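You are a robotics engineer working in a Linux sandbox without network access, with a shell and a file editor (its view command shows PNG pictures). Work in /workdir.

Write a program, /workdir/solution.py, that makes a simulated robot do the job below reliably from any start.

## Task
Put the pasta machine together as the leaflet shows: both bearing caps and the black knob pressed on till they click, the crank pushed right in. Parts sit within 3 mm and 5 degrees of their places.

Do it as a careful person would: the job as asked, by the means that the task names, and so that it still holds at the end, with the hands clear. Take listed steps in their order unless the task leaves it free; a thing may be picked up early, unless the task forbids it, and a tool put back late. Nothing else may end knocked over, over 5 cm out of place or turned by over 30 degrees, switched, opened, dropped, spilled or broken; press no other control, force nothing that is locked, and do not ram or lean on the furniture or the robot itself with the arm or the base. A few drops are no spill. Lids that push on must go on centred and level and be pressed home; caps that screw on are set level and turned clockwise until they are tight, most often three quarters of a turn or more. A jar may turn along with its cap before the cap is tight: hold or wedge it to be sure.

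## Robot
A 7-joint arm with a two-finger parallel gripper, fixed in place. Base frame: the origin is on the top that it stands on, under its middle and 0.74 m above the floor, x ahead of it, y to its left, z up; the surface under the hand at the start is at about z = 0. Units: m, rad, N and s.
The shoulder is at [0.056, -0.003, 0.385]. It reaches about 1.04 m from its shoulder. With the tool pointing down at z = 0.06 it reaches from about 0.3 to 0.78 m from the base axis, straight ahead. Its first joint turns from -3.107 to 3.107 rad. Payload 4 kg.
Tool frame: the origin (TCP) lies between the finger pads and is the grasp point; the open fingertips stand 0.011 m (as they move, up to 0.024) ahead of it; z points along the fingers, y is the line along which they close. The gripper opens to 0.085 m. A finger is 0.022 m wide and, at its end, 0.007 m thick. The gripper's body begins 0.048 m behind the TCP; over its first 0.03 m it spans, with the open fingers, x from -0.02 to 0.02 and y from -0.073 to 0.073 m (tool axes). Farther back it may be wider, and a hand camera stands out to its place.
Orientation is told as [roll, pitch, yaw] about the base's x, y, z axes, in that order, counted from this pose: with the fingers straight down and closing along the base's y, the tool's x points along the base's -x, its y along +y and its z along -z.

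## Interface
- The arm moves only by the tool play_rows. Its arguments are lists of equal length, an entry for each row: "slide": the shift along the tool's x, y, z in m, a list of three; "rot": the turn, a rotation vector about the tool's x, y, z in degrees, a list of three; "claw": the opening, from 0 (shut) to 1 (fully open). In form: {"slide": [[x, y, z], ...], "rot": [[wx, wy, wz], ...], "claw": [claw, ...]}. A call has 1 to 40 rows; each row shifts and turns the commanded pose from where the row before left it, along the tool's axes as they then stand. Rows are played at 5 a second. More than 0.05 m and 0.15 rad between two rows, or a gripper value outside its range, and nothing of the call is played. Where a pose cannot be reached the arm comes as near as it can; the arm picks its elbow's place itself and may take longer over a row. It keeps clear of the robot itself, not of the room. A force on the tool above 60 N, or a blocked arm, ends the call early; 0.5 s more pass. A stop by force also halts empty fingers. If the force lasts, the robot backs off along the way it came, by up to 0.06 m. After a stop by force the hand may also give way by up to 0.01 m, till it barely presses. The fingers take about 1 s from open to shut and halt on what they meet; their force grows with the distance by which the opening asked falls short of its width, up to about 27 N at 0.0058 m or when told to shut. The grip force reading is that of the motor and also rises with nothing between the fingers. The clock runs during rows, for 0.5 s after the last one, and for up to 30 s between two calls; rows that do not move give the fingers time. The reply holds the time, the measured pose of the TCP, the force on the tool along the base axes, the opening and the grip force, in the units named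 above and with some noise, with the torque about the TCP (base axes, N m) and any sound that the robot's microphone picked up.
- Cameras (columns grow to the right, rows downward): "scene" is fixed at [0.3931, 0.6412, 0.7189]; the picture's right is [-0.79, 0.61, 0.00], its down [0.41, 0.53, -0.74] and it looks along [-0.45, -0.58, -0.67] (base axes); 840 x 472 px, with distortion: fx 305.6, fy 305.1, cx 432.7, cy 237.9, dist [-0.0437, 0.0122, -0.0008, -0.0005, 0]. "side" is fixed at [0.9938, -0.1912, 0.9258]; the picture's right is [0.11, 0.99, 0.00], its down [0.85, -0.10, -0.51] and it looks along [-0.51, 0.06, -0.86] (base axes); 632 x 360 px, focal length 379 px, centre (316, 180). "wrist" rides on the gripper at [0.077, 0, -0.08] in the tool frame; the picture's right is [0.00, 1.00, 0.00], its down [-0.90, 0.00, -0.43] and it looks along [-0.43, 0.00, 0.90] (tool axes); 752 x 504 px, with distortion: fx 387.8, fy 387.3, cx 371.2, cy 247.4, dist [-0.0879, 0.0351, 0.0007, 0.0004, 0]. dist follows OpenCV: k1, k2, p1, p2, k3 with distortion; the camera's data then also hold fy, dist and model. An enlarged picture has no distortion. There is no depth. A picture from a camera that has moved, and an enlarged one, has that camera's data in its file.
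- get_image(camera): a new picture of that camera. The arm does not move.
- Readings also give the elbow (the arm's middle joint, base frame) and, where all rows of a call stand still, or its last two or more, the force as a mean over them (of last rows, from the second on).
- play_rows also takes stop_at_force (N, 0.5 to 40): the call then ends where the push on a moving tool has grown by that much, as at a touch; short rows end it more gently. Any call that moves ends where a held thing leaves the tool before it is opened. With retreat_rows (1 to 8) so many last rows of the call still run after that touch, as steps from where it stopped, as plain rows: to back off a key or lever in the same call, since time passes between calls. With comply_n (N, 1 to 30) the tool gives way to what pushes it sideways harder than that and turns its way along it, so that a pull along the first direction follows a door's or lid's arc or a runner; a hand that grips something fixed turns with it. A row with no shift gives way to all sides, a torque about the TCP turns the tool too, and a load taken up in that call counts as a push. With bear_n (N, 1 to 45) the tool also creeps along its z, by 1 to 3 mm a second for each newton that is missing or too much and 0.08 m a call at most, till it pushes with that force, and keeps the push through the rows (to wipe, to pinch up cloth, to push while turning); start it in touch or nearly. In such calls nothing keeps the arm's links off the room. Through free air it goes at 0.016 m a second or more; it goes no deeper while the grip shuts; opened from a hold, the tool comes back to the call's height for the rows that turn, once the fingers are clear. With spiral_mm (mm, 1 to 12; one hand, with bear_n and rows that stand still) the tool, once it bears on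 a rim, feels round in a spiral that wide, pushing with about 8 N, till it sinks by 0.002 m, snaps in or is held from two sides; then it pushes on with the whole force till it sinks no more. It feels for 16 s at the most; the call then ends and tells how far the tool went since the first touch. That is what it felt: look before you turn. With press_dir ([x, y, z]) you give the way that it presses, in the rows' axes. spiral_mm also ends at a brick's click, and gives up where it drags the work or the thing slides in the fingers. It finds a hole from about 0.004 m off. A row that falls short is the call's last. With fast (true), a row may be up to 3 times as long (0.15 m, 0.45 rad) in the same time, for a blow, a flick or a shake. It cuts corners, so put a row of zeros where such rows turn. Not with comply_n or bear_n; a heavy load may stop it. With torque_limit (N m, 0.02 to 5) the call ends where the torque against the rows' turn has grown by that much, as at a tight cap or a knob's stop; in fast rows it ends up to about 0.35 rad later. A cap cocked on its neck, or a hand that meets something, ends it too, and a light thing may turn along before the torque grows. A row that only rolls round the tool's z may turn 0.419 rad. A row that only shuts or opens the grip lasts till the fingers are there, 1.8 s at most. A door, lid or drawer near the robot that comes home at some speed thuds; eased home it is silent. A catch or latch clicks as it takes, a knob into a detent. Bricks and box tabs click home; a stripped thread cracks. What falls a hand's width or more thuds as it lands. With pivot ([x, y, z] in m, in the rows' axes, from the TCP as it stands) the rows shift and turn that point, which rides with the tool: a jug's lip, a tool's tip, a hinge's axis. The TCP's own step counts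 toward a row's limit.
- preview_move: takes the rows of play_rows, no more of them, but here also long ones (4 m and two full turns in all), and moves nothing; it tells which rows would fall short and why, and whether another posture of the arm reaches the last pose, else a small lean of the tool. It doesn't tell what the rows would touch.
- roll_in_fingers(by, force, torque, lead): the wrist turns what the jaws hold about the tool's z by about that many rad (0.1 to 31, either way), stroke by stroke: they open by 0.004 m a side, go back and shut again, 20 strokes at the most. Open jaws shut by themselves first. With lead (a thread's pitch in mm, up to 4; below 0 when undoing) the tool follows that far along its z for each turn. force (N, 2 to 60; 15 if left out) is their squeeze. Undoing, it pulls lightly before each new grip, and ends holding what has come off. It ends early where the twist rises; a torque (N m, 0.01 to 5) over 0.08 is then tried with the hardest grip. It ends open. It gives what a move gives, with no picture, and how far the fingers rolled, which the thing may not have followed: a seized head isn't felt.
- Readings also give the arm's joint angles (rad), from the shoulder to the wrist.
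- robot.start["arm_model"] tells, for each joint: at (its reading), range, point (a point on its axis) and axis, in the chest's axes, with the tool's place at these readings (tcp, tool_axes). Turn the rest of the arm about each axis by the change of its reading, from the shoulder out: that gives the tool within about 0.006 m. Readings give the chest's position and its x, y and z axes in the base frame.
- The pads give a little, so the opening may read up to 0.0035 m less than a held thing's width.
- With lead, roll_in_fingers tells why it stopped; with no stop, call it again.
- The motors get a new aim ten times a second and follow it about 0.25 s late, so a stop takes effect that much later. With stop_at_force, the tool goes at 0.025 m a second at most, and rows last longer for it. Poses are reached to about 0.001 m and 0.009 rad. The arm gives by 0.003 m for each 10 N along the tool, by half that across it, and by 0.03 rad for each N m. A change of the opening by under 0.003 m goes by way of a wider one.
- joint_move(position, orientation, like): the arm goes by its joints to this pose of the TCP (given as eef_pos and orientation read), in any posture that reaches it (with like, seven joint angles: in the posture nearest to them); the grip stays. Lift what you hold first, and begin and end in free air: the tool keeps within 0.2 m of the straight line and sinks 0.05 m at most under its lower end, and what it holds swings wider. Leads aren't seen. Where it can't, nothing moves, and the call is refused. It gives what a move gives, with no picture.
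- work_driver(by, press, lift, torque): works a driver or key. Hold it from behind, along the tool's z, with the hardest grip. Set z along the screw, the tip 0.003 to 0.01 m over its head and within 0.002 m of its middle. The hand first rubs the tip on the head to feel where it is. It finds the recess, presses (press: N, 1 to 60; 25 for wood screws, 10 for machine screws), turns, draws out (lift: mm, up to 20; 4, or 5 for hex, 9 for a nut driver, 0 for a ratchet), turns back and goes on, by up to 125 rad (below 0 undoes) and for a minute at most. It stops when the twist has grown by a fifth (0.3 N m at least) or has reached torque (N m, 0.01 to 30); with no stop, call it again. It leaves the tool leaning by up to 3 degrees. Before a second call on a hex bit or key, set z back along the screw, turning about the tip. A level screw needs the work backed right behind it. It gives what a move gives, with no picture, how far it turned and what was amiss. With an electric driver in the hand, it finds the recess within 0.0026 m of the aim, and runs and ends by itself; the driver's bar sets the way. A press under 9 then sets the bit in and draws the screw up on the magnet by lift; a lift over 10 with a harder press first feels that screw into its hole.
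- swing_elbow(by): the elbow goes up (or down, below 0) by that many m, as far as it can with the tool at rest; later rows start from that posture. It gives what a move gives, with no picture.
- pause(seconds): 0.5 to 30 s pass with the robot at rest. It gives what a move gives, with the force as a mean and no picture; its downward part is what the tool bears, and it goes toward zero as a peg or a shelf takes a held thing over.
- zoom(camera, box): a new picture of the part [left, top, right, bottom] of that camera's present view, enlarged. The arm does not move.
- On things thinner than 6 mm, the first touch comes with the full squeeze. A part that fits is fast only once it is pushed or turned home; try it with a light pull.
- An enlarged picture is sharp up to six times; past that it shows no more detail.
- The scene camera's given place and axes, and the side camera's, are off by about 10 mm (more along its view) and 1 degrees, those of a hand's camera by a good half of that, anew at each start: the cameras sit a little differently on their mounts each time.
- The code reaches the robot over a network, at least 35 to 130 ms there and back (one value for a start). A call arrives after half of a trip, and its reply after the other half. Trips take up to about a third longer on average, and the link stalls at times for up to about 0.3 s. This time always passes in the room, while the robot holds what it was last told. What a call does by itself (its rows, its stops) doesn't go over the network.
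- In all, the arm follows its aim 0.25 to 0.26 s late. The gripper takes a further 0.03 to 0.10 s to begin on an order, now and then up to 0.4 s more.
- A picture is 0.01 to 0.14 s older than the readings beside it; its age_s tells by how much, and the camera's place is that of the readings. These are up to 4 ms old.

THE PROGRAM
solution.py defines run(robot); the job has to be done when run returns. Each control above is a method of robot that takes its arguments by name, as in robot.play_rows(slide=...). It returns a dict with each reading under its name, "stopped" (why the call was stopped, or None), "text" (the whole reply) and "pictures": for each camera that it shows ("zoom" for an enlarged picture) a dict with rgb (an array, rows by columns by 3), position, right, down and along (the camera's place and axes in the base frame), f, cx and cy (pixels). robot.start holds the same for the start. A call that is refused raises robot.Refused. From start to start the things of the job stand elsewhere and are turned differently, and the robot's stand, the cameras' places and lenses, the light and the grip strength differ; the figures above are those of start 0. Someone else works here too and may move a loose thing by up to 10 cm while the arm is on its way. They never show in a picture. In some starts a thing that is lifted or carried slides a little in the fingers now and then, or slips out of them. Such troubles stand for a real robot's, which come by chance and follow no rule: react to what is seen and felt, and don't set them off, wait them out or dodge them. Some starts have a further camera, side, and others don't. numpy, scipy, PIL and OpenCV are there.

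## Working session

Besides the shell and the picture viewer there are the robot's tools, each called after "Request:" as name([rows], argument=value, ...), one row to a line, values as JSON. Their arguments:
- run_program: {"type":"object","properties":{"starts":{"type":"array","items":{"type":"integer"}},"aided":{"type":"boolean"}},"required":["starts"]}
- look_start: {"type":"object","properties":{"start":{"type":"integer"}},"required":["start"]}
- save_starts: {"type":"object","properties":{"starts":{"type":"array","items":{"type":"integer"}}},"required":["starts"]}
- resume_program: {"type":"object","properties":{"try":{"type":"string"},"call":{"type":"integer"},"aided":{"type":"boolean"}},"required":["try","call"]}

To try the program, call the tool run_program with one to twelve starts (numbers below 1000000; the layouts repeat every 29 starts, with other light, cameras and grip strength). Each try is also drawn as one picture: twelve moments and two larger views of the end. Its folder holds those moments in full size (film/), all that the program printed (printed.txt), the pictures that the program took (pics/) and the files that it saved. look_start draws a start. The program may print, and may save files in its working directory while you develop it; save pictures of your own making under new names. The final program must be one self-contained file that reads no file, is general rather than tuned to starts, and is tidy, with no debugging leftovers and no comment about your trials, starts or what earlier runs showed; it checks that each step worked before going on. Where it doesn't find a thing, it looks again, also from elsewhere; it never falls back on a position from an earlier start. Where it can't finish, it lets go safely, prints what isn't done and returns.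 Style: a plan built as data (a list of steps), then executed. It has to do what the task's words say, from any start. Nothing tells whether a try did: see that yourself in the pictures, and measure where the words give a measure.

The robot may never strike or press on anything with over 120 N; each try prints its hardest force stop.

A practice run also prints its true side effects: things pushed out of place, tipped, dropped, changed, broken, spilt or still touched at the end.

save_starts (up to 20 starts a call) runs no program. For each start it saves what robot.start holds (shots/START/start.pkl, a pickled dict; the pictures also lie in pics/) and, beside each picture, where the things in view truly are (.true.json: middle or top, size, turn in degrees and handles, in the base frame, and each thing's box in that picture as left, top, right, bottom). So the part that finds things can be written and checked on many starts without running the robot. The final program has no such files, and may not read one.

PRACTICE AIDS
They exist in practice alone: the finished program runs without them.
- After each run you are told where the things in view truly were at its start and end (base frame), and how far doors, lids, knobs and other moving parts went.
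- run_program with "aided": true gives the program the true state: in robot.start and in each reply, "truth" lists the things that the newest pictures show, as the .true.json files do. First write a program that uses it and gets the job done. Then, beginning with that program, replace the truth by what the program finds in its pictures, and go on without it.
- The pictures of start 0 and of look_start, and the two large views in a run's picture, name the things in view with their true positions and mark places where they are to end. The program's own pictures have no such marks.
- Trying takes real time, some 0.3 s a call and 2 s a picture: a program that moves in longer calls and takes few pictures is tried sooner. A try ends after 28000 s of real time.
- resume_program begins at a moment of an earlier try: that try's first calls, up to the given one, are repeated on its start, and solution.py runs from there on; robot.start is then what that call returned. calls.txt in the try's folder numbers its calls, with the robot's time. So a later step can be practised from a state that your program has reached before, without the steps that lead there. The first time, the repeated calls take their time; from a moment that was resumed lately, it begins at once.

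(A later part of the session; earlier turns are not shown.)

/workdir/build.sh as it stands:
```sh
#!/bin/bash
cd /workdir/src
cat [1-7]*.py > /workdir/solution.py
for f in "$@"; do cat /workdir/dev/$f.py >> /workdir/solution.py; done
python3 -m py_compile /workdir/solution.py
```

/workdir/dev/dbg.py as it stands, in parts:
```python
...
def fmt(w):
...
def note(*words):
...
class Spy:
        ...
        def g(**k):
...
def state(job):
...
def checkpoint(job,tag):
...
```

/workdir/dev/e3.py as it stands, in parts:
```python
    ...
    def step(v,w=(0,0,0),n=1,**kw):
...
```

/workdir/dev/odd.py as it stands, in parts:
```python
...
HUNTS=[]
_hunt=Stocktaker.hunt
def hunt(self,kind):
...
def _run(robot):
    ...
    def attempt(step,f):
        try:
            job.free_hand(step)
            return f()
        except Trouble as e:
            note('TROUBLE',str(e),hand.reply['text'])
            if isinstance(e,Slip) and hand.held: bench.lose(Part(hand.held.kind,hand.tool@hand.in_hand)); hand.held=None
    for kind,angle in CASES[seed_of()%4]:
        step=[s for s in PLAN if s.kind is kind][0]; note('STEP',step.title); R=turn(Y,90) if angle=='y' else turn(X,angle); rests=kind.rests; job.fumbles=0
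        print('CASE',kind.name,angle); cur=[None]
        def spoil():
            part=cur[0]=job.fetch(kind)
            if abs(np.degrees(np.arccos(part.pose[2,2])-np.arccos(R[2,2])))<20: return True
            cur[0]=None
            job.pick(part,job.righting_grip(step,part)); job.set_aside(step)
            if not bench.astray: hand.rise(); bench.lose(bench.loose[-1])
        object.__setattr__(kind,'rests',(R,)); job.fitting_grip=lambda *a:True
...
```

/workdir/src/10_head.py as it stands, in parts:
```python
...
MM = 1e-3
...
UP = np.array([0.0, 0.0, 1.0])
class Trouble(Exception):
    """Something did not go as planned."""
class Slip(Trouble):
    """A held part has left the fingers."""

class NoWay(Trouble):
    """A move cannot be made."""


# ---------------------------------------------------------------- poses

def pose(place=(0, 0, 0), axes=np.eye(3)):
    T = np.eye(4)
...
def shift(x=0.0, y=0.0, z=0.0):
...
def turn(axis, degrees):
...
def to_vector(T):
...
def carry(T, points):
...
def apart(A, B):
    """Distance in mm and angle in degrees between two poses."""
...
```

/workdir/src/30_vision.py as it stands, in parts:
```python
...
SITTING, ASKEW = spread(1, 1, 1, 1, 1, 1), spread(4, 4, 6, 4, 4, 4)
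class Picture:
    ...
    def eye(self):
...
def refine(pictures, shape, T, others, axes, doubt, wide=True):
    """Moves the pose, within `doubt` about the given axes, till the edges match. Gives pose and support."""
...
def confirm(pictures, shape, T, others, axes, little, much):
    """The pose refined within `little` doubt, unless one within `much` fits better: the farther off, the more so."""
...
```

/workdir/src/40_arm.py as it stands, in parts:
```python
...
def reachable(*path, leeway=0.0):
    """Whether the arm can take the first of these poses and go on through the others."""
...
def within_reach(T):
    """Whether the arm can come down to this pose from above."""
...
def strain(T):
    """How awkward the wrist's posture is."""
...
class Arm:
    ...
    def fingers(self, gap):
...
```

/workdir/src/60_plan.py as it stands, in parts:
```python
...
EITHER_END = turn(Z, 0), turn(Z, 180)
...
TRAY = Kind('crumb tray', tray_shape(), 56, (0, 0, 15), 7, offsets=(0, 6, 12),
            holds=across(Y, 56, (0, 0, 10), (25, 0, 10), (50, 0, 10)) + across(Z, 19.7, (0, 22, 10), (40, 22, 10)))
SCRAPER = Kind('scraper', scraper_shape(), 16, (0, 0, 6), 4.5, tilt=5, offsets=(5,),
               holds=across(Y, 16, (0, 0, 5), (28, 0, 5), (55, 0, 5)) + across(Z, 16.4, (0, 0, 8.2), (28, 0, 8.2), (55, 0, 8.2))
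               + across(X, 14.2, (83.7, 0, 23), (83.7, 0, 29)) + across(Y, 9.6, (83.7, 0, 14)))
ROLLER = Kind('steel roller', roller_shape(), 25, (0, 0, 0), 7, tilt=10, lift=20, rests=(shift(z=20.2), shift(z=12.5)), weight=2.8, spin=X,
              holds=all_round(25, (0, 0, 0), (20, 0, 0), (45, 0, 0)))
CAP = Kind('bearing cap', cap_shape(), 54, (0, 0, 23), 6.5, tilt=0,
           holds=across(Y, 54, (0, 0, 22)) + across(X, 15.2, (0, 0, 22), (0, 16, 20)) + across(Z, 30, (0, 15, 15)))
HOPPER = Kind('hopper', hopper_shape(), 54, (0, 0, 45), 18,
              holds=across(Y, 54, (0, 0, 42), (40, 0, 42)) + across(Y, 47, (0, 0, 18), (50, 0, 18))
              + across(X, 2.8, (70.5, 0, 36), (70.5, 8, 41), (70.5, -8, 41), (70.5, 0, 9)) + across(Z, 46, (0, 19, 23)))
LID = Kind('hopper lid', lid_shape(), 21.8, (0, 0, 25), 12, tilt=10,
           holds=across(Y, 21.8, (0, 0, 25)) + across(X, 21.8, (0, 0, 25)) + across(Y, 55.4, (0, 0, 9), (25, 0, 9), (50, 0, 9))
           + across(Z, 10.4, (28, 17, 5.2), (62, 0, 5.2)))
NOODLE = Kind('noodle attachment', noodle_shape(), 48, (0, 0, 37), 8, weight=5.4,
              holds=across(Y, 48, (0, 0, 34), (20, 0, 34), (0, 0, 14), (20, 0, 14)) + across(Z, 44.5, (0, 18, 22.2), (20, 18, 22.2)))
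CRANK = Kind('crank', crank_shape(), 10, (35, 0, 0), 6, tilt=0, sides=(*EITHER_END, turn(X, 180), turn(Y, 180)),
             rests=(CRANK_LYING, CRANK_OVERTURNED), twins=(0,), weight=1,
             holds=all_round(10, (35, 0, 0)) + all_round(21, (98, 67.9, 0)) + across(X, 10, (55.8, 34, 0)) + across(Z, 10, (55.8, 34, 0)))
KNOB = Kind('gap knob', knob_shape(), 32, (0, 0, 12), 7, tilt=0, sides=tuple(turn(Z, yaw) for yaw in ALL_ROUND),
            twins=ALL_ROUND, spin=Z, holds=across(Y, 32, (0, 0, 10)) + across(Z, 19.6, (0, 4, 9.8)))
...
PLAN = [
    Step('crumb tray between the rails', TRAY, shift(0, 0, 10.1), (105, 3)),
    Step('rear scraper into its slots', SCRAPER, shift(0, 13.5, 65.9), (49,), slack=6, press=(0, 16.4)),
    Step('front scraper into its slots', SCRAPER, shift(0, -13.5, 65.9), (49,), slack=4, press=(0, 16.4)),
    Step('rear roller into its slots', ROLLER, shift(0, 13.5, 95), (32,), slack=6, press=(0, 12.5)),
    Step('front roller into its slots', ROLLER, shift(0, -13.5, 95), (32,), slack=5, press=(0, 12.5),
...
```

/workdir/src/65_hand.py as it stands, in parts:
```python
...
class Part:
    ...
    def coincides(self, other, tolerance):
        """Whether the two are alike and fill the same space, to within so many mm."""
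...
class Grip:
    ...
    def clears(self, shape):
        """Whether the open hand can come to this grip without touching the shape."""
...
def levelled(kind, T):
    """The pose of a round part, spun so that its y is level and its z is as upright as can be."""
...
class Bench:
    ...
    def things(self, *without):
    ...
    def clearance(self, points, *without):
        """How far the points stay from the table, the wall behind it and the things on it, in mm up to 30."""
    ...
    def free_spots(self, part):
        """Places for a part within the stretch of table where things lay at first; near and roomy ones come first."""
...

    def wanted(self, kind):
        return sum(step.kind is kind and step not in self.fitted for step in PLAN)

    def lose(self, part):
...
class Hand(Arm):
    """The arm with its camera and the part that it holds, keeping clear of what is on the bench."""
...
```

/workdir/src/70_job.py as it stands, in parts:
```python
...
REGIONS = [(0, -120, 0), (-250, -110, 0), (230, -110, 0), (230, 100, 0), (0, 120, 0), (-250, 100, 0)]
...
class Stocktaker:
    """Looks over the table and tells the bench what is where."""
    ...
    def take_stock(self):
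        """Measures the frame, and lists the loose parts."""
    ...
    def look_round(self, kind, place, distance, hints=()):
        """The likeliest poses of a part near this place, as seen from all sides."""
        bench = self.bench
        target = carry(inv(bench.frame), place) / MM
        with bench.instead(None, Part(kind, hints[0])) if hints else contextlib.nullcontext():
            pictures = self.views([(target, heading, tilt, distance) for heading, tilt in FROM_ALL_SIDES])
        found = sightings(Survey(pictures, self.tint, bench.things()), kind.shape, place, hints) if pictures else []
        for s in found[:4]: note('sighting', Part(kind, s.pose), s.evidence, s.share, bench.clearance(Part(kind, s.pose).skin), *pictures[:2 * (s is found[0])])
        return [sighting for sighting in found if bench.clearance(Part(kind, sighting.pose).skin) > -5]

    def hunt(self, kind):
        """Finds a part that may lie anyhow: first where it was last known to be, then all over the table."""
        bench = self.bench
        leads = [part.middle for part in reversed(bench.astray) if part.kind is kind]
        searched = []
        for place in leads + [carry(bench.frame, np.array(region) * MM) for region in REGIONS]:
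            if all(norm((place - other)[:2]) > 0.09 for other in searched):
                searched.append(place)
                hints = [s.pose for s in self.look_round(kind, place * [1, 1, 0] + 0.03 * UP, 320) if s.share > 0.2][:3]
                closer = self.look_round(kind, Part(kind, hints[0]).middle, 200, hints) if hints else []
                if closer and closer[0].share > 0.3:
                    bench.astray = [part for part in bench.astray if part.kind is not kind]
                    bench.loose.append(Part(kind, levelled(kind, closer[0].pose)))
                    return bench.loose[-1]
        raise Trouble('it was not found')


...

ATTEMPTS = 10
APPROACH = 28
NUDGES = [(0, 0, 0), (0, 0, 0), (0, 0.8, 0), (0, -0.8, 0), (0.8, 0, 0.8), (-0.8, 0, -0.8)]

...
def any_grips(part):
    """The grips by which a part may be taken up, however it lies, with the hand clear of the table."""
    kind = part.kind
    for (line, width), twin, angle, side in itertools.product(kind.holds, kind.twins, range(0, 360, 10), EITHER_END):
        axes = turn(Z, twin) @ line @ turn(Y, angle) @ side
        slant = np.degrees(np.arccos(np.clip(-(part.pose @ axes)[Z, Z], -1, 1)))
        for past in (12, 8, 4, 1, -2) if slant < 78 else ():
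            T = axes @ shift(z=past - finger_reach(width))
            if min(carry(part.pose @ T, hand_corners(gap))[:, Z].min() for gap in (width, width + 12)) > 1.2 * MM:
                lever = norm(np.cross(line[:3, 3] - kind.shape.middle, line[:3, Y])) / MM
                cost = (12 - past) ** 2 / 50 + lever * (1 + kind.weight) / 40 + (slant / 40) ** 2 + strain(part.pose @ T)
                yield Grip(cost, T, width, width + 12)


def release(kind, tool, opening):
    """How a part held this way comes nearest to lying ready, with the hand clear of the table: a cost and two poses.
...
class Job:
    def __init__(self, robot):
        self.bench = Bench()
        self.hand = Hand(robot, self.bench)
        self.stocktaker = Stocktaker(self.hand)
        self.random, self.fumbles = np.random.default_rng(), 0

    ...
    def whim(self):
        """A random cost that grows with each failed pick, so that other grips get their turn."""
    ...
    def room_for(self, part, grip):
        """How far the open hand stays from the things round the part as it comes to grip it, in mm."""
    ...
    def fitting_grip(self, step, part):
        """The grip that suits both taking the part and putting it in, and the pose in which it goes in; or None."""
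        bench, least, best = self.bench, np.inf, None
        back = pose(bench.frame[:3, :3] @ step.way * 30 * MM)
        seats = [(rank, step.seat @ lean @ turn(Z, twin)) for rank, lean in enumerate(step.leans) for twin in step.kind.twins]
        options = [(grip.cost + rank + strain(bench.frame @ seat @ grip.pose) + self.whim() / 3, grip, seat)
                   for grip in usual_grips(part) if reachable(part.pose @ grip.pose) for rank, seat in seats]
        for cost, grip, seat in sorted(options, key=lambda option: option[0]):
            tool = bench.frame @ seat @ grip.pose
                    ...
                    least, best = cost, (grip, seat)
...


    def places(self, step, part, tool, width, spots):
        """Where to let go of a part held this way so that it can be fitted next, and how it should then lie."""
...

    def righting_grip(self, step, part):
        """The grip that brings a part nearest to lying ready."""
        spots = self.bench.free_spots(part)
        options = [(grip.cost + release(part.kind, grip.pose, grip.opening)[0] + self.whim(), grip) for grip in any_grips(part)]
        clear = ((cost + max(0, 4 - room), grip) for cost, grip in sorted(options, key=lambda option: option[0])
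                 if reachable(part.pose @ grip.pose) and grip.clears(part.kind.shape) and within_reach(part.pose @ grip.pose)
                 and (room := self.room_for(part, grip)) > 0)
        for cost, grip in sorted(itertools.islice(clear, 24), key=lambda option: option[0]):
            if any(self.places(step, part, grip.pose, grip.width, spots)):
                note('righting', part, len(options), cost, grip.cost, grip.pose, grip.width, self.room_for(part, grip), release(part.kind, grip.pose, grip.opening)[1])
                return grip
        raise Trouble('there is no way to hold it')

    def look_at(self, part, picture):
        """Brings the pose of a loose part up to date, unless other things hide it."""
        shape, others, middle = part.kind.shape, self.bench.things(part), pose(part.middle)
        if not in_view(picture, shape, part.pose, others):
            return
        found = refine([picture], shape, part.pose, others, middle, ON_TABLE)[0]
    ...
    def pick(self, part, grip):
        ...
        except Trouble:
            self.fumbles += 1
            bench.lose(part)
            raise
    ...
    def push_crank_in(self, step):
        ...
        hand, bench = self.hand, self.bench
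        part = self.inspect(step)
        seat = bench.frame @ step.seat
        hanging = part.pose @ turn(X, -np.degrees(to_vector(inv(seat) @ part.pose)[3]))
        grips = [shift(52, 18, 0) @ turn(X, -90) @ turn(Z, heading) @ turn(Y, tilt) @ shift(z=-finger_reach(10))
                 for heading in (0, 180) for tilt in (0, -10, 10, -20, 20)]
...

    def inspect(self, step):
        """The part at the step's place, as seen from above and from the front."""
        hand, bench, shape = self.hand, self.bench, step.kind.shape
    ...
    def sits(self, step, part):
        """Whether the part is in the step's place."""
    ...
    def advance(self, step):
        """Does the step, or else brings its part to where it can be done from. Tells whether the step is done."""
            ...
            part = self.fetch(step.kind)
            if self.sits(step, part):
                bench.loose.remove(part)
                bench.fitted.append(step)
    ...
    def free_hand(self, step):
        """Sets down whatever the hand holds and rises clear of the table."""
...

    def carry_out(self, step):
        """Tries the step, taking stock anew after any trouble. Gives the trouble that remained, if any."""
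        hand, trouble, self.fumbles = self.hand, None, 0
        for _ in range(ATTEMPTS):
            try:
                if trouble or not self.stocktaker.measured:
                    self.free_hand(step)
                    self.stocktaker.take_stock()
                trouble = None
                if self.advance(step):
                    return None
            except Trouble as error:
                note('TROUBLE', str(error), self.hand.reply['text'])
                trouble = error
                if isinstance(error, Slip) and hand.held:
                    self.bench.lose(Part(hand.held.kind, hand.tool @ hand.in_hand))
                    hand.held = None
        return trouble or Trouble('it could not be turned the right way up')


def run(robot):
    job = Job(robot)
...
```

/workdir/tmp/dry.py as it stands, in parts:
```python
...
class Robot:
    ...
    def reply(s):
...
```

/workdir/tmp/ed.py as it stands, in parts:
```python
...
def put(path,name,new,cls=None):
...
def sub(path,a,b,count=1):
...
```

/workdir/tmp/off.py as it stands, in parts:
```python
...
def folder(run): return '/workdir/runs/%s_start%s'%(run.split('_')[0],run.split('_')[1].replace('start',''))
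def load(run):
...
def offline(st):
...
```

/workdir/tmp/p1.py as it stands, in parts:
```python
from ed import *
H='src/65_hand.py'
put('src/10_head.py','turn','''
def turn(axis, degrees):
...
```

View /workdir/tmp/a.png

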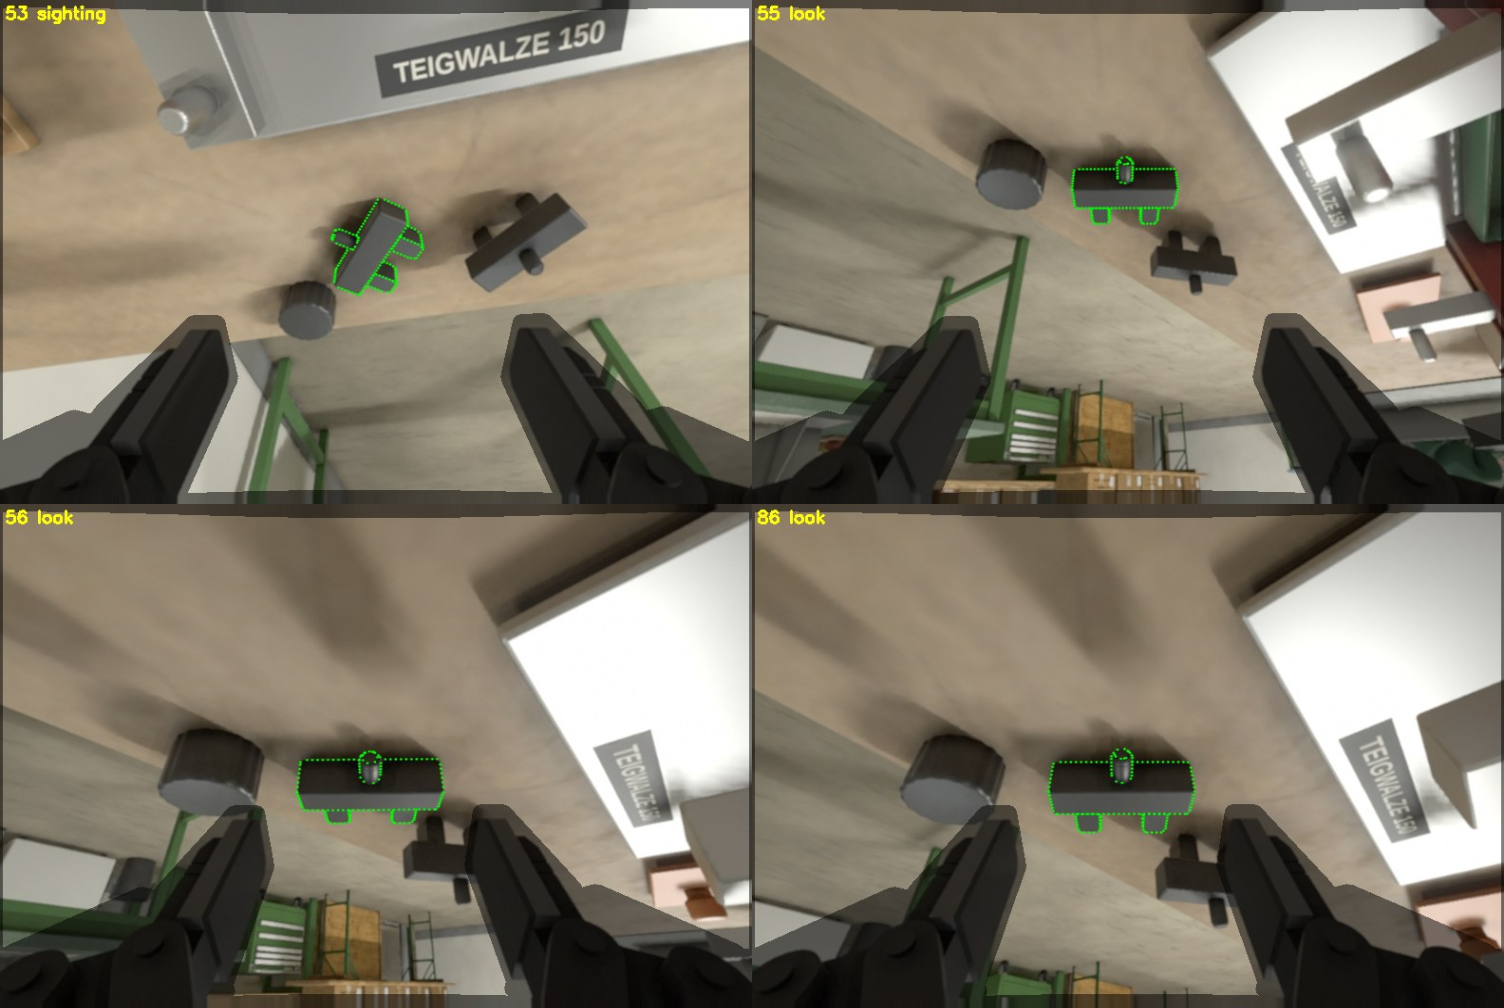

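```bash
cd /workdir && cat > tmp/e.py <<'E'
from ed import *
U='src/55_hunt.py'; H='src/65_hand.py'
sub('src/10_head.py','''class NoWay(Trouble):
    """A move cannot be made."""
''','''class NoWay(Trouble):
    """A move cannot be made."""


class Missing(Trouble):
    """A part is nowhere to be seen."""
''')
sub(H,'''    def wanted(self, kind):''','''    def could_be(self, part):
        """Whether a part could lie like this: clear of the other things, or else about where it belongs."""
        seats = [Part(step.kind, self.frame @ step.seat) for step in PLAN if step not in self.fitted]
        return self.clearance(part.skin) > -5 or any(seat.coincides(part, 25) for seat in seats)

    def wanted(self, kind):''')
sub(J,"if bench.clearance(Part(kind, sighting.pose).skin) > -5]","if bench.could_be(Part(kind, sighting.pose))]")
put(J,'hunt','''    def hunt(self, kind):
        """Finds a part that may lie anyhow: first where it was last known to be, then all over the table."""
        bench, searched = self.bench, []
        leads = [(part.middle, [part.pose]) for part in reversed(bench.astray) if part.kind is kind]
        for place, hints in leads + [(carry(bench.frame, np.array(region) * MM), []) for region in REGIONS]:
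            if all(norm((place - other)[:2]) > 0.09 for other in searched):
                searched.append(place)
                found = self.look_round(kind, place * [1, 1, 0] + 0.03 * UP, 320, hints)
                hints = [sighting.pose for sighting in found if sighting.share > 0.2][:3]
                closer = self.look_round(kind, Part(kind, hints[0]).middle, 200, hints) if hints else []
                if closer and closer[0].share > 0.3:
                    bench.astray = [part for part in bench.astray if part.kind is not kind]
                    bench.loose.append(Part(kind, levelled(kind, closer[0].pose)))
                    return bench.loose[-1]
        raise Missing('it was not found')
''','Stocktaker')
sub(J,"self.random, self.fumbles = np.random.default_rng(), 0","self.fumbles = []")
put(J,'whim','''    def misgiving(self, part, grip):
        """A cost for each failed pick that was like this one, so that other grips get their turn."""
        tool = part.pose @ grip.pose
        unlike = [min(np.dot(apart(tool @ side, other), [1 / 25, 1 / 60]) for side in EITHER_END) for other in self.fumbles]
        return 5 * np.exp(-np.square(unlike)).sum()
''','Job')
sub(J,"grip.cost + rank + strain(bench.frame @ seat @ grip.pose) + self.whim() / 3, grip, seat)","grip.cost + rank + strain(bench.frame @ seat @ grip.pose) + self.misgiving(part, grip), grip, seat)")
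put(J,'righting_grip','''    def righting_grip(self, step, part):
        """The grip that brings a part nearest to lying ready."""
        spots, clear = self.bench.free_spots(part), []
        options = [(grip.cost + release(part.kind, grip.pose, grip.opening)[0] + self.misgiving(part, grip), grip)
                   for grip in any_grips(part)]
        for cost, grip in sorted(options, key=lambda option: option[0]):
            if sum(other < cost for other, _ in clear) >= 20:
                break
            tool = part.pose @ grip.pose
            if reachable(tool) and grip.clears(part.kind.shape) and within_reach(tool):
                if (room := self.room_for(part, grip)) > 0:
                    clear.append((cost + max(0, 4 - room) ** 2 / 2, grip))
        for cost, grip in sorted(clear, key=lambda option: option[0])[:30]:
            if any(self.places(step, part, grip.pose, grip.width, spots)):
                note('righting', part, len(options), cost, grip.cost, grip.pose, grip.width, self.room_for(part, grip), release(part.kind, grip.pose, grip.opening)[1])
                return grip
        raise Trouble('there is no way to hold it')
''','Job')
sub(J,"self.fumbles += 1\n","self.fumbles.append(part.pose @ grip.pose)\n")
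sub(J,"yield Grip(cost, T, width, width + 12)","yield Grip(cost, T, width, width + 10)")
sub(J,'''        part = self.inspect(step)
        seat = bench.frame @ step.seat
''','''        part = self.inspect(step, HANGING_LOOSE)
        seat = bench.frame @ step.seat
''')
sub(J,"NUDGES = [","HANGING_LOOSE = shift(x=8) @ turn(Z, 4)\nNUDGES = [")
sub(J,'''    def inspect(self, step):
        """The part at the step's place, as seen from above and from the front."""''','''    def inspect(self, step, offset=np.eye(4)):
        """The part at the step's place, or at this offset from it, as seen from above and from the front."""''')
sub(J,'''        seat = bench.frame @ step.seat
        found, support = confirm(pictures, shape, seat, bench.things(step), seat, SITTING, ASKEW)
''','''        seat = bench.frame @ step.seat @ offset
        found, support = confirm(pictures, shape, seat, bench.things(step), seat, SITTING, ASKEW)
        if support < 0.55:
            found, support = refine(pictures, shape, seat, bench.things(step), seat, 1.5 * ASKEW)
''')
put(J,'sits','''    def sits(self, step, part, leeway=1):
        """Whether the part is in the step's place, to within so many times the tolerance."""
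        seat = self.bench.frame @ step.seat
        offsets = np.array([to_vector(inv(part.pose @ turn(Z, twin)) @ seat) for twin in step.kind.twins]) / leeway
        if step.kind.spin is not None:
            offsets[:, 3 + step.kind.spin] = 0
        return np.any((norm(offsets[:, :3], axis=1) < 2.5 * MM) & (np.degrees(norm(offsets[:, 3:], axis=1)) < 4.2))
''','Job')
sub(J,"            if self.sits(step, part):\n","            if self.sits(step, part, 6 if step.kind is CRANK else 1):\n")
put(J,'carry_out','''    def carry_out(self, step):
        """Tries the step, taking stock anew after any trouble. Gives the trouble that remained, if any."""
        hand, trouble, searches, self.fumbles = self.hand, None, 0, []
        for _ in range(ATTEMPTS):
            try:
                if trouble or not self.stocktaker.measured:
                    self.free_hand(step)
                    self.stocktaker.take_stock()
                trouble = None
                if self.advance(step):
                    return None
            except Trouble as error:
                note('TROUBLE', str(error), self.hand.reply['text'])
                trouble, searches = error, searches + isinstance(error, Missing)
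                if isinstance(error, Slip) and hand.held:
                    self.bench.lose(Part(hand.held.kind, hand.tool @ hand.in_hand))
                    hand.held = None
                if searches == SEARCHES:
                    break
        return trouble or Trouble('it could not be turned the right way up')
''','Job')
sub(J,"ATTEMPTS = 10\n","ATTEMPTS, SEARCHES = 14, 3\n")
E
PYTHONPATH=tmp python3 tmp/e.py && sed -i 's/job.fumbles=0/job.fumbles=[]/' dev/odd.py && ./build.sh dbg && cat > tmp/t.py <<'E'
from off import *
import time
st=pickle.load(open(folder('029_61')+'/state_c312.pkl','rb'))
job=offline(st); b=job.bench
part=b.astray[-1]; b.astray=[]; b.loose.append(part)
for i in range(4):
    t=time.time(); g=job.righting_grip(PLAN[5],part); print(fmt(g.pose),g.width,job.room_for(part,g),time.time()-t, release(part.kind,g.pose,g.opening)[0])
    job.fumbles.append(part.pose@g.pose)
E
python3 tmp/t.py
```

```text
<[19.56 -0.   33.29] [180. -60. 180.]> 54 0.5321777712670797 5.290669202804565 1.4400000000000004
<[ 21.61 -22.87  15.  ] [  90.    0. -110.]> 30 8.413565586188804 5.355815887451172 10.182531588632134
<[19.56 -0.   33.29] [180. -60. 180.]> 54 0.5321777712670797 5.585193395614624 1.4400000000000004
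<[ 21.61 -22.87  15.  ] [  90.    0. -110.]> 30 8.413565586188804 5.474079132080078 10.182531588632134
```

```bash
cd /workdir && for f in runs/*/log.txt; do awk -v f=$f '/ closed /{t=$2; c=$1} /s STEP/{s=$4" "$5} /STOPPED.*left the tool/{n=index($0,"one ["); print f, s, "picked",t,c,"slip",$2,$1, substr($0,n+4,24)}' $f; done
```

```text
runs/021_start33/log.txt right bearing picked 407s 264 slip 408s 267 [ 0.42 -0.11  0.18] [-0.
runs/021_start35/log.txt rear scraper picked 218s 109 slip 219s 112 [0.68 0.3  0.18] [ 0.71 
runs/021_start35/log.txt hopper onto picked 587s 361 slip 588s 364 [0.46 0.17 0.21] [ 0.71 
runs/022_start58/log.txt left bearing picked 366s 221 slip 367s 224 [ 0.51 -0.21  0.18] [-0.
runs/022_start59/log.txt crumb tray picked 115s 52 slip 116s 55 [ 0.43 -0.18  0.17] [-0.
runs/022_start61/log.txt front scraper picked 237s 129 slip 238s 132 [ 0.77 -0.27  0.18] [-0.
runs/022_start62/log.txt front scraper picked 219s 126 slip 220s 129 [ 0.76 -0.25  0.18] [-0.
runs/022_start62/log.txt hopper onto picked 530s 325 slip 531s 328 [ 0.58 -0.45  0.21] [-0.
runs/022_start66/log.txt crumb tray picked 108s 48 slip 109s 51 [ 0.43 -0.18  0.18] [-0.
runs/022_start66/log.txt crumb tray picked 197s 81 slip 198s 84 [ 0.45 -0.17  0.2 ] [-0.
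runs/024_start5/log.txt lid onto picked 513s 377 slip 514s 380 [0.31 0.04 0.16] [ 0.18 
runs/029_start61/log.txt left bearing picked 404s 250 slip 410s 255 [ 0.5  -0.24  0.21] [-0.
runs/029_start62/log.txt front scraper picked 237s 135 slip 241s 139 [ 0.78 -0.25  0.07] [-0.
```

```bash
cd /workdir && cat > dev/drop.py <<'E'

import re
SEARCHES=1
SEED=int(re.search(r'start(\d+)',os.getcwd()).group(1)); RND=np.random.default_rng(SEED); ARMED=[0]
ODDS=dict(zip((TRAY,SCRAPER,ROLLER,CAP,HOPPER,LID,NOODLE,CRANK,KNOB),(.35,.35,.35,.35,.45,.45,.45,.45,.45)))
_swing,_travel,_carry,_hunt,_put=Hand.swing,Hand.travel,Job.carry_out,Stocktaker.hunt,Job.put_in
def drop(hand):
    at=carry(inv(hand.bench.frame),Part(hand.held.kind,hand.tool@hand.in_hand).middle)/MM
    print('%d DROP'%CALLS[0],hand.held.kind.name,np.round(at)); hand.fingers(85); ARMED[0]=0
    raise Slip('forced')
def swing(hand,posture,halvings=2):
    if ARMED[0]==2 and hand.held and halvings==2 and RND.random()<0.85:
        _swing(hand,hand.joints+(posture-hand.joints)*min(1,RND.uniform(0,1.15))); drop(hand)
    _swing(hand,posture,halvings)
def travel(hand,goal):
    _travel(hand,goal)
    if ARMED[0]==2 and hand.held: drop(hand)
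def put_in(job,step,seat):
    ARMED[0]*=2; _put(job,step,seat)
def carry_out(job,step):
    ARMED[0]=a=int(RND.random()<ODDS[step.kind]); r=_carry(job,step)
    if a: print('%d ->'%CALLS[0],r or 'ok')
    job.hand.robot.pics[:]=[p for p in job.hand.robot.pics if r]
    return r
HUNTS=[]
def hunt(self,kind):
    robot=self.hand.robot; n=len(robot.pics); st=state(JOB[0]); part=None
    try: part=_hunt(self,kind); return part
    finally:
        ts=[t for p in robot.pics[n:] for t in (p['truth'] or []) if t['name']==kind.name]
        pickle.dump(dict(kind=kind.name,pics=robot.pics[n:],state=st,pose=part and part.pose),open('hunt_%d.pkl'%CALLS[0],'wb'))
        if part and ts:
            t=min(ts,key=lambda t:norm(part.middle-t['centre']))
            print('  hunt n%d'%(len(robot.pics)-n),'err %.0f'%(norm(part.middle-t['centre'])/MM),'tilt %.0f/%s'%(np.degrees(np.arccos(np.clip(part.pose[2,2],-1,1))),t['tilt']),np.round(carry(inv(self.bench.frame),part.middle)/MM))
        else: print('  hunt',part and fmt(part),'true',{tuple(np.round(carry(inv(self.bench.frame),np.array(t['centre']))/MM).tolist()) for t in ts})
Hand.swing,Hand.travel,Job.carry_out,Stocktaker.hunt,Job.put_in=swing,travel,carry_out,hunt,put_in
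_note=note
def note(*w):
    if w[0]=='TROUBLE' and w[1]=='forced': checkpoint(JOB[0],'c%d'%CALLS[0]); w=('forced',)
    _note(*w)
E
./build.sh dbg drop
```

```text
(no output)
```

Request:
run_program(starts=[100,101,102,103], aided=true)

```text
start 100: the program ran to its end; ended at 2014 s after 914 calls; force stops 0; side effects: none; picture: runs/030_start100/film.png
truly, at the start (base frame, m): crumb tray middle [0.4, 0.109, 0.01], turned 128.0 degrees; scraper middle [0.738, -0.256, 0.012], turned 136.0 degrees; steel roller middle [0.693, -0.349, 0.02], turned 38.0 degrees; scraper middle [0.732, -0.3, 0.012], turned 136.0 degrees; steel roller middle [0.645, -0.385, 0.02], turned 38.0 degrees; hopper middle [0.576, -0.451, 0.023], turned 125.0 degrees; hopper lid middle [0.295, 0.06, 0.017], turned 147.0 degrees; noodle attachment middle [0.241, -0.019, 0.026], turned 128.0 degrees; crank middle [0.145, -0.227, 0.009], turned 107.0 degrees; bearing cap middle [0.583, -0.075, 0.021], turned -134.0 degrees; bearing cap middle [0.531, -0.011, 0.021], turned -173.0 degrees; gap knob middle [0.625, -0.134, 0.01], turned -63.0 degrees
truly, at the end (base frame, m): crumb tray middle [0.435, -0.18, 0.02], turned 135.0 degrees; scraper middle [0.425, -0.19, 0.078], turned 135.0 degrees; steel roller middle [0.693, -0.349, 0.02], turned 38.0 degrees; scraper middle [0.392, 0.041, 0.008], turned 133.0 degrees; steel roller middle [0.645, -0.385, 0.02], turned 38.0 degrees; hopper middle [0.576, -0.451, 0.023], turned 125.0 degrees; hopper lid middle [0.295, 0.06, 0.017], turned 147.0 degrees; noodle attachment middle [0.241, -0.019, 0.026], turned 128.0 degrees; crank middle [0.145, -0.227, 0.009], turned 107.0 degrees; bearing cap middle [0.583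, -0.075, 0.021], turned -134.0 degrees; bearing cap middle [0.538, -0.006, 0.021], turned -143.0 degrees; gap knob middle [0.627, -0.133, 0.01], turned -63.0 degrees; pasta machine frame middle [0.455, -0.173, 0.058], turned 135.0 degrees
128 DROP scraper [  0. -14. 166.]
  hunt n12 err 14 tilt 180/0 [  0. -13.  64.]
  hunt n12 err 0 tilt 90/90 [ -32. -134.    8.]
  hunt n12 err 1 tilt 91/90 [ 147. -124.    8.]
  hunt n12 err 1 tilt 91/90 [ 188. -123.    8.]
  hunt n12 err 0 tilt 90/90 [ 187. -122.    8.]
  hunt n12 err 1 tilt 90/90 [ 188. -120.    8.]
  hunt n12 err 1 tilt 91/90 [ 188. -129.    8.]
  hunt n12 err 0 tilt 91/90 [ 188. -124.    8.]
  hunt n12 err 0 tilt 91/90 [ 187. -131.    8.]
  hunt n12 err 1 tilt 91/90 [ 189. -129.    8.]
  hunt n12 err 1 tilt 91/90 [ 187. -122.    8.]
  hunt n12 err 0 tilt 92/90 [ 187. -125.    8.]
  hunt n12 err 0 tilt 91/90 [ 188. -130.    8.]
913 -> it could not be turned the right way up
Not done: front scraper into its slots (it could not be turned the right way up).
Not done: rear roller into its slots.
Not done: front roller into its slots.
Not done: left bearing cap on till it clicks.
Not done: right bearing cap on till it clicks.
Not done: hopper onto the pins of the caps.
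Not done: lid onto the hopper.
Not done: noodle attachment onto the front pins.
Not done: crank right into its socket.
Not done: knob on till it clicks.

start 101: the program ran to its end; ended at 1493 s after 859 calls; force stops 0; side effects: none; picture: runs/030_start101/film.png
truly, at the start (base frame, m): crumb tray middle [0.403, 0.109, 0.01], turned 132.0 degrees; scraper middle [0.768, -0.255, 0.012], turned 120.0 degrees; steel roller middle [0.655, -0.349, 0.02], turned 36.0 degrees; scraper middle [0.708, -0.303, 0.012], turned 140.0 degrees; steel roller middle [0.607, -0.384, 0.02], turned 36.0 degrees; hopper middle [0.472, -0.42, 0.023], turned 116.0 degrees; hopper lid middle [0.311, 0.038, 0.017], turned 125.0 degrees; noodle attachment middle [0.199, 0.021, 0.026], turned 128.0 degrees; crank middle [0.185, -0.146, 0.009], turned 116.0 degrees; bearing cap middle [0.592, -0.096, 0.021], turned -147.0 degrees; bearing cap middle [0.484, 0.004, 0.021], turned -119.0 degrees; gap knob middle [0.675, -0.163, 0.01], turned -15.0 degrees
truly, at the end (base frame, m): crumb tray middle [0.435, -0.181, 0.02], turned 135.0 degrees; scraper middle [0.444, -0.17, 0.078], turned -45.0 degrees; steel roller middle [0.443, -0.17, 0.095], turned -135.0 degrees; scraper middle [0.425, -0.19, 0.078], turned 135.0 degrees; steel roller middle [0.426, -0.189, 0.095], turned -135.0 degrees; hopper middle [0.435, -0.181, 0.136], turned 135.0 degrees; hopper lid middle [0.436, -0.181, 0.169], turned 135.0 degrees; noodle attachment middle [0.485, -0.129, 0.066], turned 135.0 degrees; crank middle [0.328, -0.057, 0.056], turned 135.0 degrees; bearing cap middle [0.376, -0.121, 0.122], turned 134.0 degrees; bearing cap middle [0.494, -0.24, 0.122], turned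 135.0 degrees; gap knob middle [0.523, -0.268, 0.105], turned -52.0 degrees; pasta machine frame middle [0.455, -0.172, 0.058], turned 135.0 degrees; roller rest middle [0.631, -0.366, 0.007], turned 126.0 degrees; leaflet middle [0.364, -0.591, 0.133], turned 137.0 degrees
127 TROUBLE front scraper  - it is not where it was
  hunt n8 err 0 tilt 0/0 [-358. -139.   12.]
250 DROP steel roller [  1. -13. 141.]
  hunt n15 err 0 tilt 0/90 [ -0.  27. 120.]
339 -> ok
488 DROP hopper lid [ 53. -34. 201.]
  hunt n12 err 1 tilt 166/166 [  9. -89.  28.]
  hunt n12 err 1 tilt 0/0 [  23. -158.   16.]
631 -> ok
696 DROP crank [203.  23.  94.]
  hunt n12 err 1 tilt 5/88 [178. -21.   8.]
822 -> ok
The pasta machine is put together.

start 102: the program ran to its end; ended at 1290 s after 635 calls; force stops 0; side effects: none; picture: runs/030_start102/film.png
truly, at the start (base frame, m): crumb tray middle [0.428, 0.085, 0.01], turned 131.0 degrees; scraper middle [0.766, -0.287, 0.012], turned 136.0 degrees; steel roller middle [0.684, -0.354, 0.02], turned 48.0 degrees; scraper middle [0.685, -0.138, 0.012], turned 134.0 degrees; steel roller middle [0.644, -0.399, 0.02], turned 48.0 degrees; hopper middle [0.536, -0.433, 0.023], turned 137.0 degrees; hopper lid middle [0.304, 0.071, 0.017], turned 136.0 degrees; noodle attachment middle [0.247, -0.014, 0.026], turned 125.0 degrees; crank middle [0.199, -0.211, 0.009], turned 97.0 degrees; bearing cap middle [0.493, -0.052, 0.021], turned -138.0 degrees; bearing cap middle [0.55, -0.095, 0.021], turned -125.0 degrees; gap knob middle [0.642, -0.179, 0.01], turned -37.0 degrees; pasta machine frame middle [0.455, -0.173, 0.058], turned 135.0 degrees
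truly, at the end (base frame, m): crumb tray middle [0.435, -0.181, 0.02], turned -45.0 degrees; scraper middle [0.445, -0.171, 0.078], turned -45.0 degrees; steel roller middle [0.444, -0.171, 0.095], turned -135.0 degrees; scraper middle [0.425, -0.19, 0.078], turned 135.0 degrees; steel roller middle [0.425, -0.19, 0.095], turned 45.0 degrees; hopper middle [0.536, -0.433, 0.023], turned 137.0 degrees; hopper lid middle [0.304, 0.071, 0.017], turned 136.0 degrees; noodle attachment middle [0.247, -0.014, 0.026], turned 125.0 degrees; crank middle [0.199, -0.211, 0.009], turned 97.0 degrees; bearing cap middle [0.504, -0.127, 0.031], turned -172.0 degrees; bearing cap middle [0.494, -0.24, 0.122], turned 135.0 degrees; gap knob middle [0.643, -0.179, 0.01], turned -37.0 degrees; pasta machine frame middle [0.455, -0.173, 0.058], turned 135.0 degrees
48 DROP crumb tray [  6. -14. 182.]
  hunt n12 err 0 tilt 6/7 [  0. -15.  23.]
135 -> ok
154 DROP scraper [-93. -82. 132.]
  hunt n12 err 0 tilt 91/90 [ -98. -126.    8.]
  hunt n12 err 0 tilt 90/90 [119. -97.   8.]
319 -> ok
448 DROP bearing cap [-14. -88. 117.]
  hunt n7 err 782 tilt 89/0 [-113. -933.  103.]
477 TROUBLE left bearing c - there is no way to hold it
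529 -> ok
529 TROUBLE right bearing  - there is no way to hold it
538 TROUBLE right bearing  - there is no way to hold it
546 TROUBLE right bearing  - there is no way to hold it
554 TROUBLE right bearing  - there is no way to hold it
562 TROUBLE right bearing  - there is no way to hold it
570 TROUBLE right bearing  - there is no way to hold it
578 TROUBLE right bearing  - there is no way to hold it
586 TROUBLE right bearing  - there is no way to hold it
594 TROUBLE right bearing  - there is no way to hold it
602 TROUBLE right bearing  - there is no way to hold it
610 TROUBLE right bearing  - there is no way to hold it
618 TROUBLE right bearing  - there is no way to hold it
626 TROUBLE right bearing  - there is no way to hold it
634 TROUBLE right bearing  - there is no way to hold it
Not done: right bearing cap on till it clicks (there is no way to hold it).
Not done: hopper onto the pins of the caps.
Not done: lid onto the hopper.
Not done: noodle attachment onto the front pins.
Not done: crank right into its socket.
Not done: knob on till it clicks.

start 103: the program ran to its end; ended at 1634 s after 794 calls; force stops 0; side effects: none; picture: runs/030_start103/film.png
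truly, at the start (base frame, m): crumb tray middle [0.358, 0.126, 0.01], turned 152.0 degrees; scraper middle [0.736, -0.239, 0.012], turned 140.0 degrees; steel roller middle [0.661, -0.308, 0.02], turned 47.0 degrees; scraper middle [0.731, -0.295, 0.012], turned 133.0 degrees; steel roller middle [0.62, -0.352, 0.02], turned 47.0 degrees; hopper middle [0.556, -0.451, 0.023], turned 144.0 degrees; hopper lid middle [0.306, 0.031, 0.017], turned 128.0 degrees; noodle attachment middle [0.231, -0.006, 0.026], turned 137.0 degrees; crank middle [0.22, -0.205, 0.009], turned 134.0 degrees; bearing cap middle [0.588, -0.083, 0.021], turned -119.0 degrees; bearing cap middle [0.467, 0.035, 0.021], turned -114.0 degrees; gap knob middle [0.628, -0.152, 0.01], turned -26.0 degrees; pasta machine frame middle [0.455, -0.172, 0.058], turned 135.0 degrees
truly, at the end (base frame, m): crumb tray middle [0.435, -0.18, 0.02], turned -45.0 degrees; scraper middle [0.425, -0.19, 0.078], turned 135.0 degrees; steel roller middle [0.445, -0.171, 0.095], turned -135.0 degrees; scraper middle [0.445, -0.17, 0.078], turned 135.0 degrees; steel roller middle [0.426, -0.191, 0.095], turned 45.0 degrees; hopper middle [0.435, -0.18, 0.137], turned 135.0 degrees; hopper lid middle [0.435, -0.18, 0.169], turned 135.0 degrees; noodle attachment middle [0.324, -0.043, 0.026], turned -156.0 degrees; crank middle [0.22, -0.205, 0.009], turned 134.0 degrees; bearing cap middle [0.376, -0.121, 0.122], turned 135.0 degrees; bearing cap middle [0.495, -0.24, 0.123], turned 135.0 degrees; gap knob middle [0.628, -0.152, 0.01], turned -26.0 degrees; pasta machine frame middle [0.455, -0.172, 0.058], turned 135.0 degrees
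52 DROP crumb tray [ 196. -142.  122.]
  hunt n12 err 1 tilt 90/90 [ 233. -187.   28.]
  hunt n12 err 1 tilt 1/0 [ 287. -159.    9.]
194 -> ok
283 DROP steel roller [-71.   2. 158.]
  hunt n13 err 1 tilt 21/111 [-39.   4. 114.]
366 -> ok
540 DROP hopper lid [ -1.  -0. 189.]
  hunt n12 err 0 tilt 0/0 [ -0.  -0. 169.]
585 -> ok
601 DROP noodle attachment [180.  -9. 214.]
  hunt n12 err 1 tilt 180/180 [173. -17.  26.]
661 TROUBLE noodle attachm - there is no place to set it down
  hunt n12 err 1 tilt 180/180 [175. -18.  25.]
705 TROUBLE noodle attachm - there is no way to hold it
713 TROUBLE noodle attachm - there is no way to hold it
721 TROUBLE noodle attachm - there is no way to hold it
729 TROUBLE noodle attachm - there is no way to hold it
737 TROUBLE noodle attachm - there is no way to hold it
745 TROUBLE noodle attachm - there is no way to hold it
753 TROUBLE noodle attachm - there is no way to hold it
761 TROUBLE noodle attachm - there is no way to hold it
769 TROUBLE noodle attachm - there is no way to hold it
777 TROUBLE noodle attachm - there is no way to hold it
785 TROUBLE noodle attachm - there is no way to hold it
793 TROUBLE noodle attachm - there is no way to hold it
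793 -> there is no way to hold it
Not done: noodle attachment onto the front pins (there is no way to hold it).
Not done: crank right into its socket.
Not done: knob on till it clicks.
```

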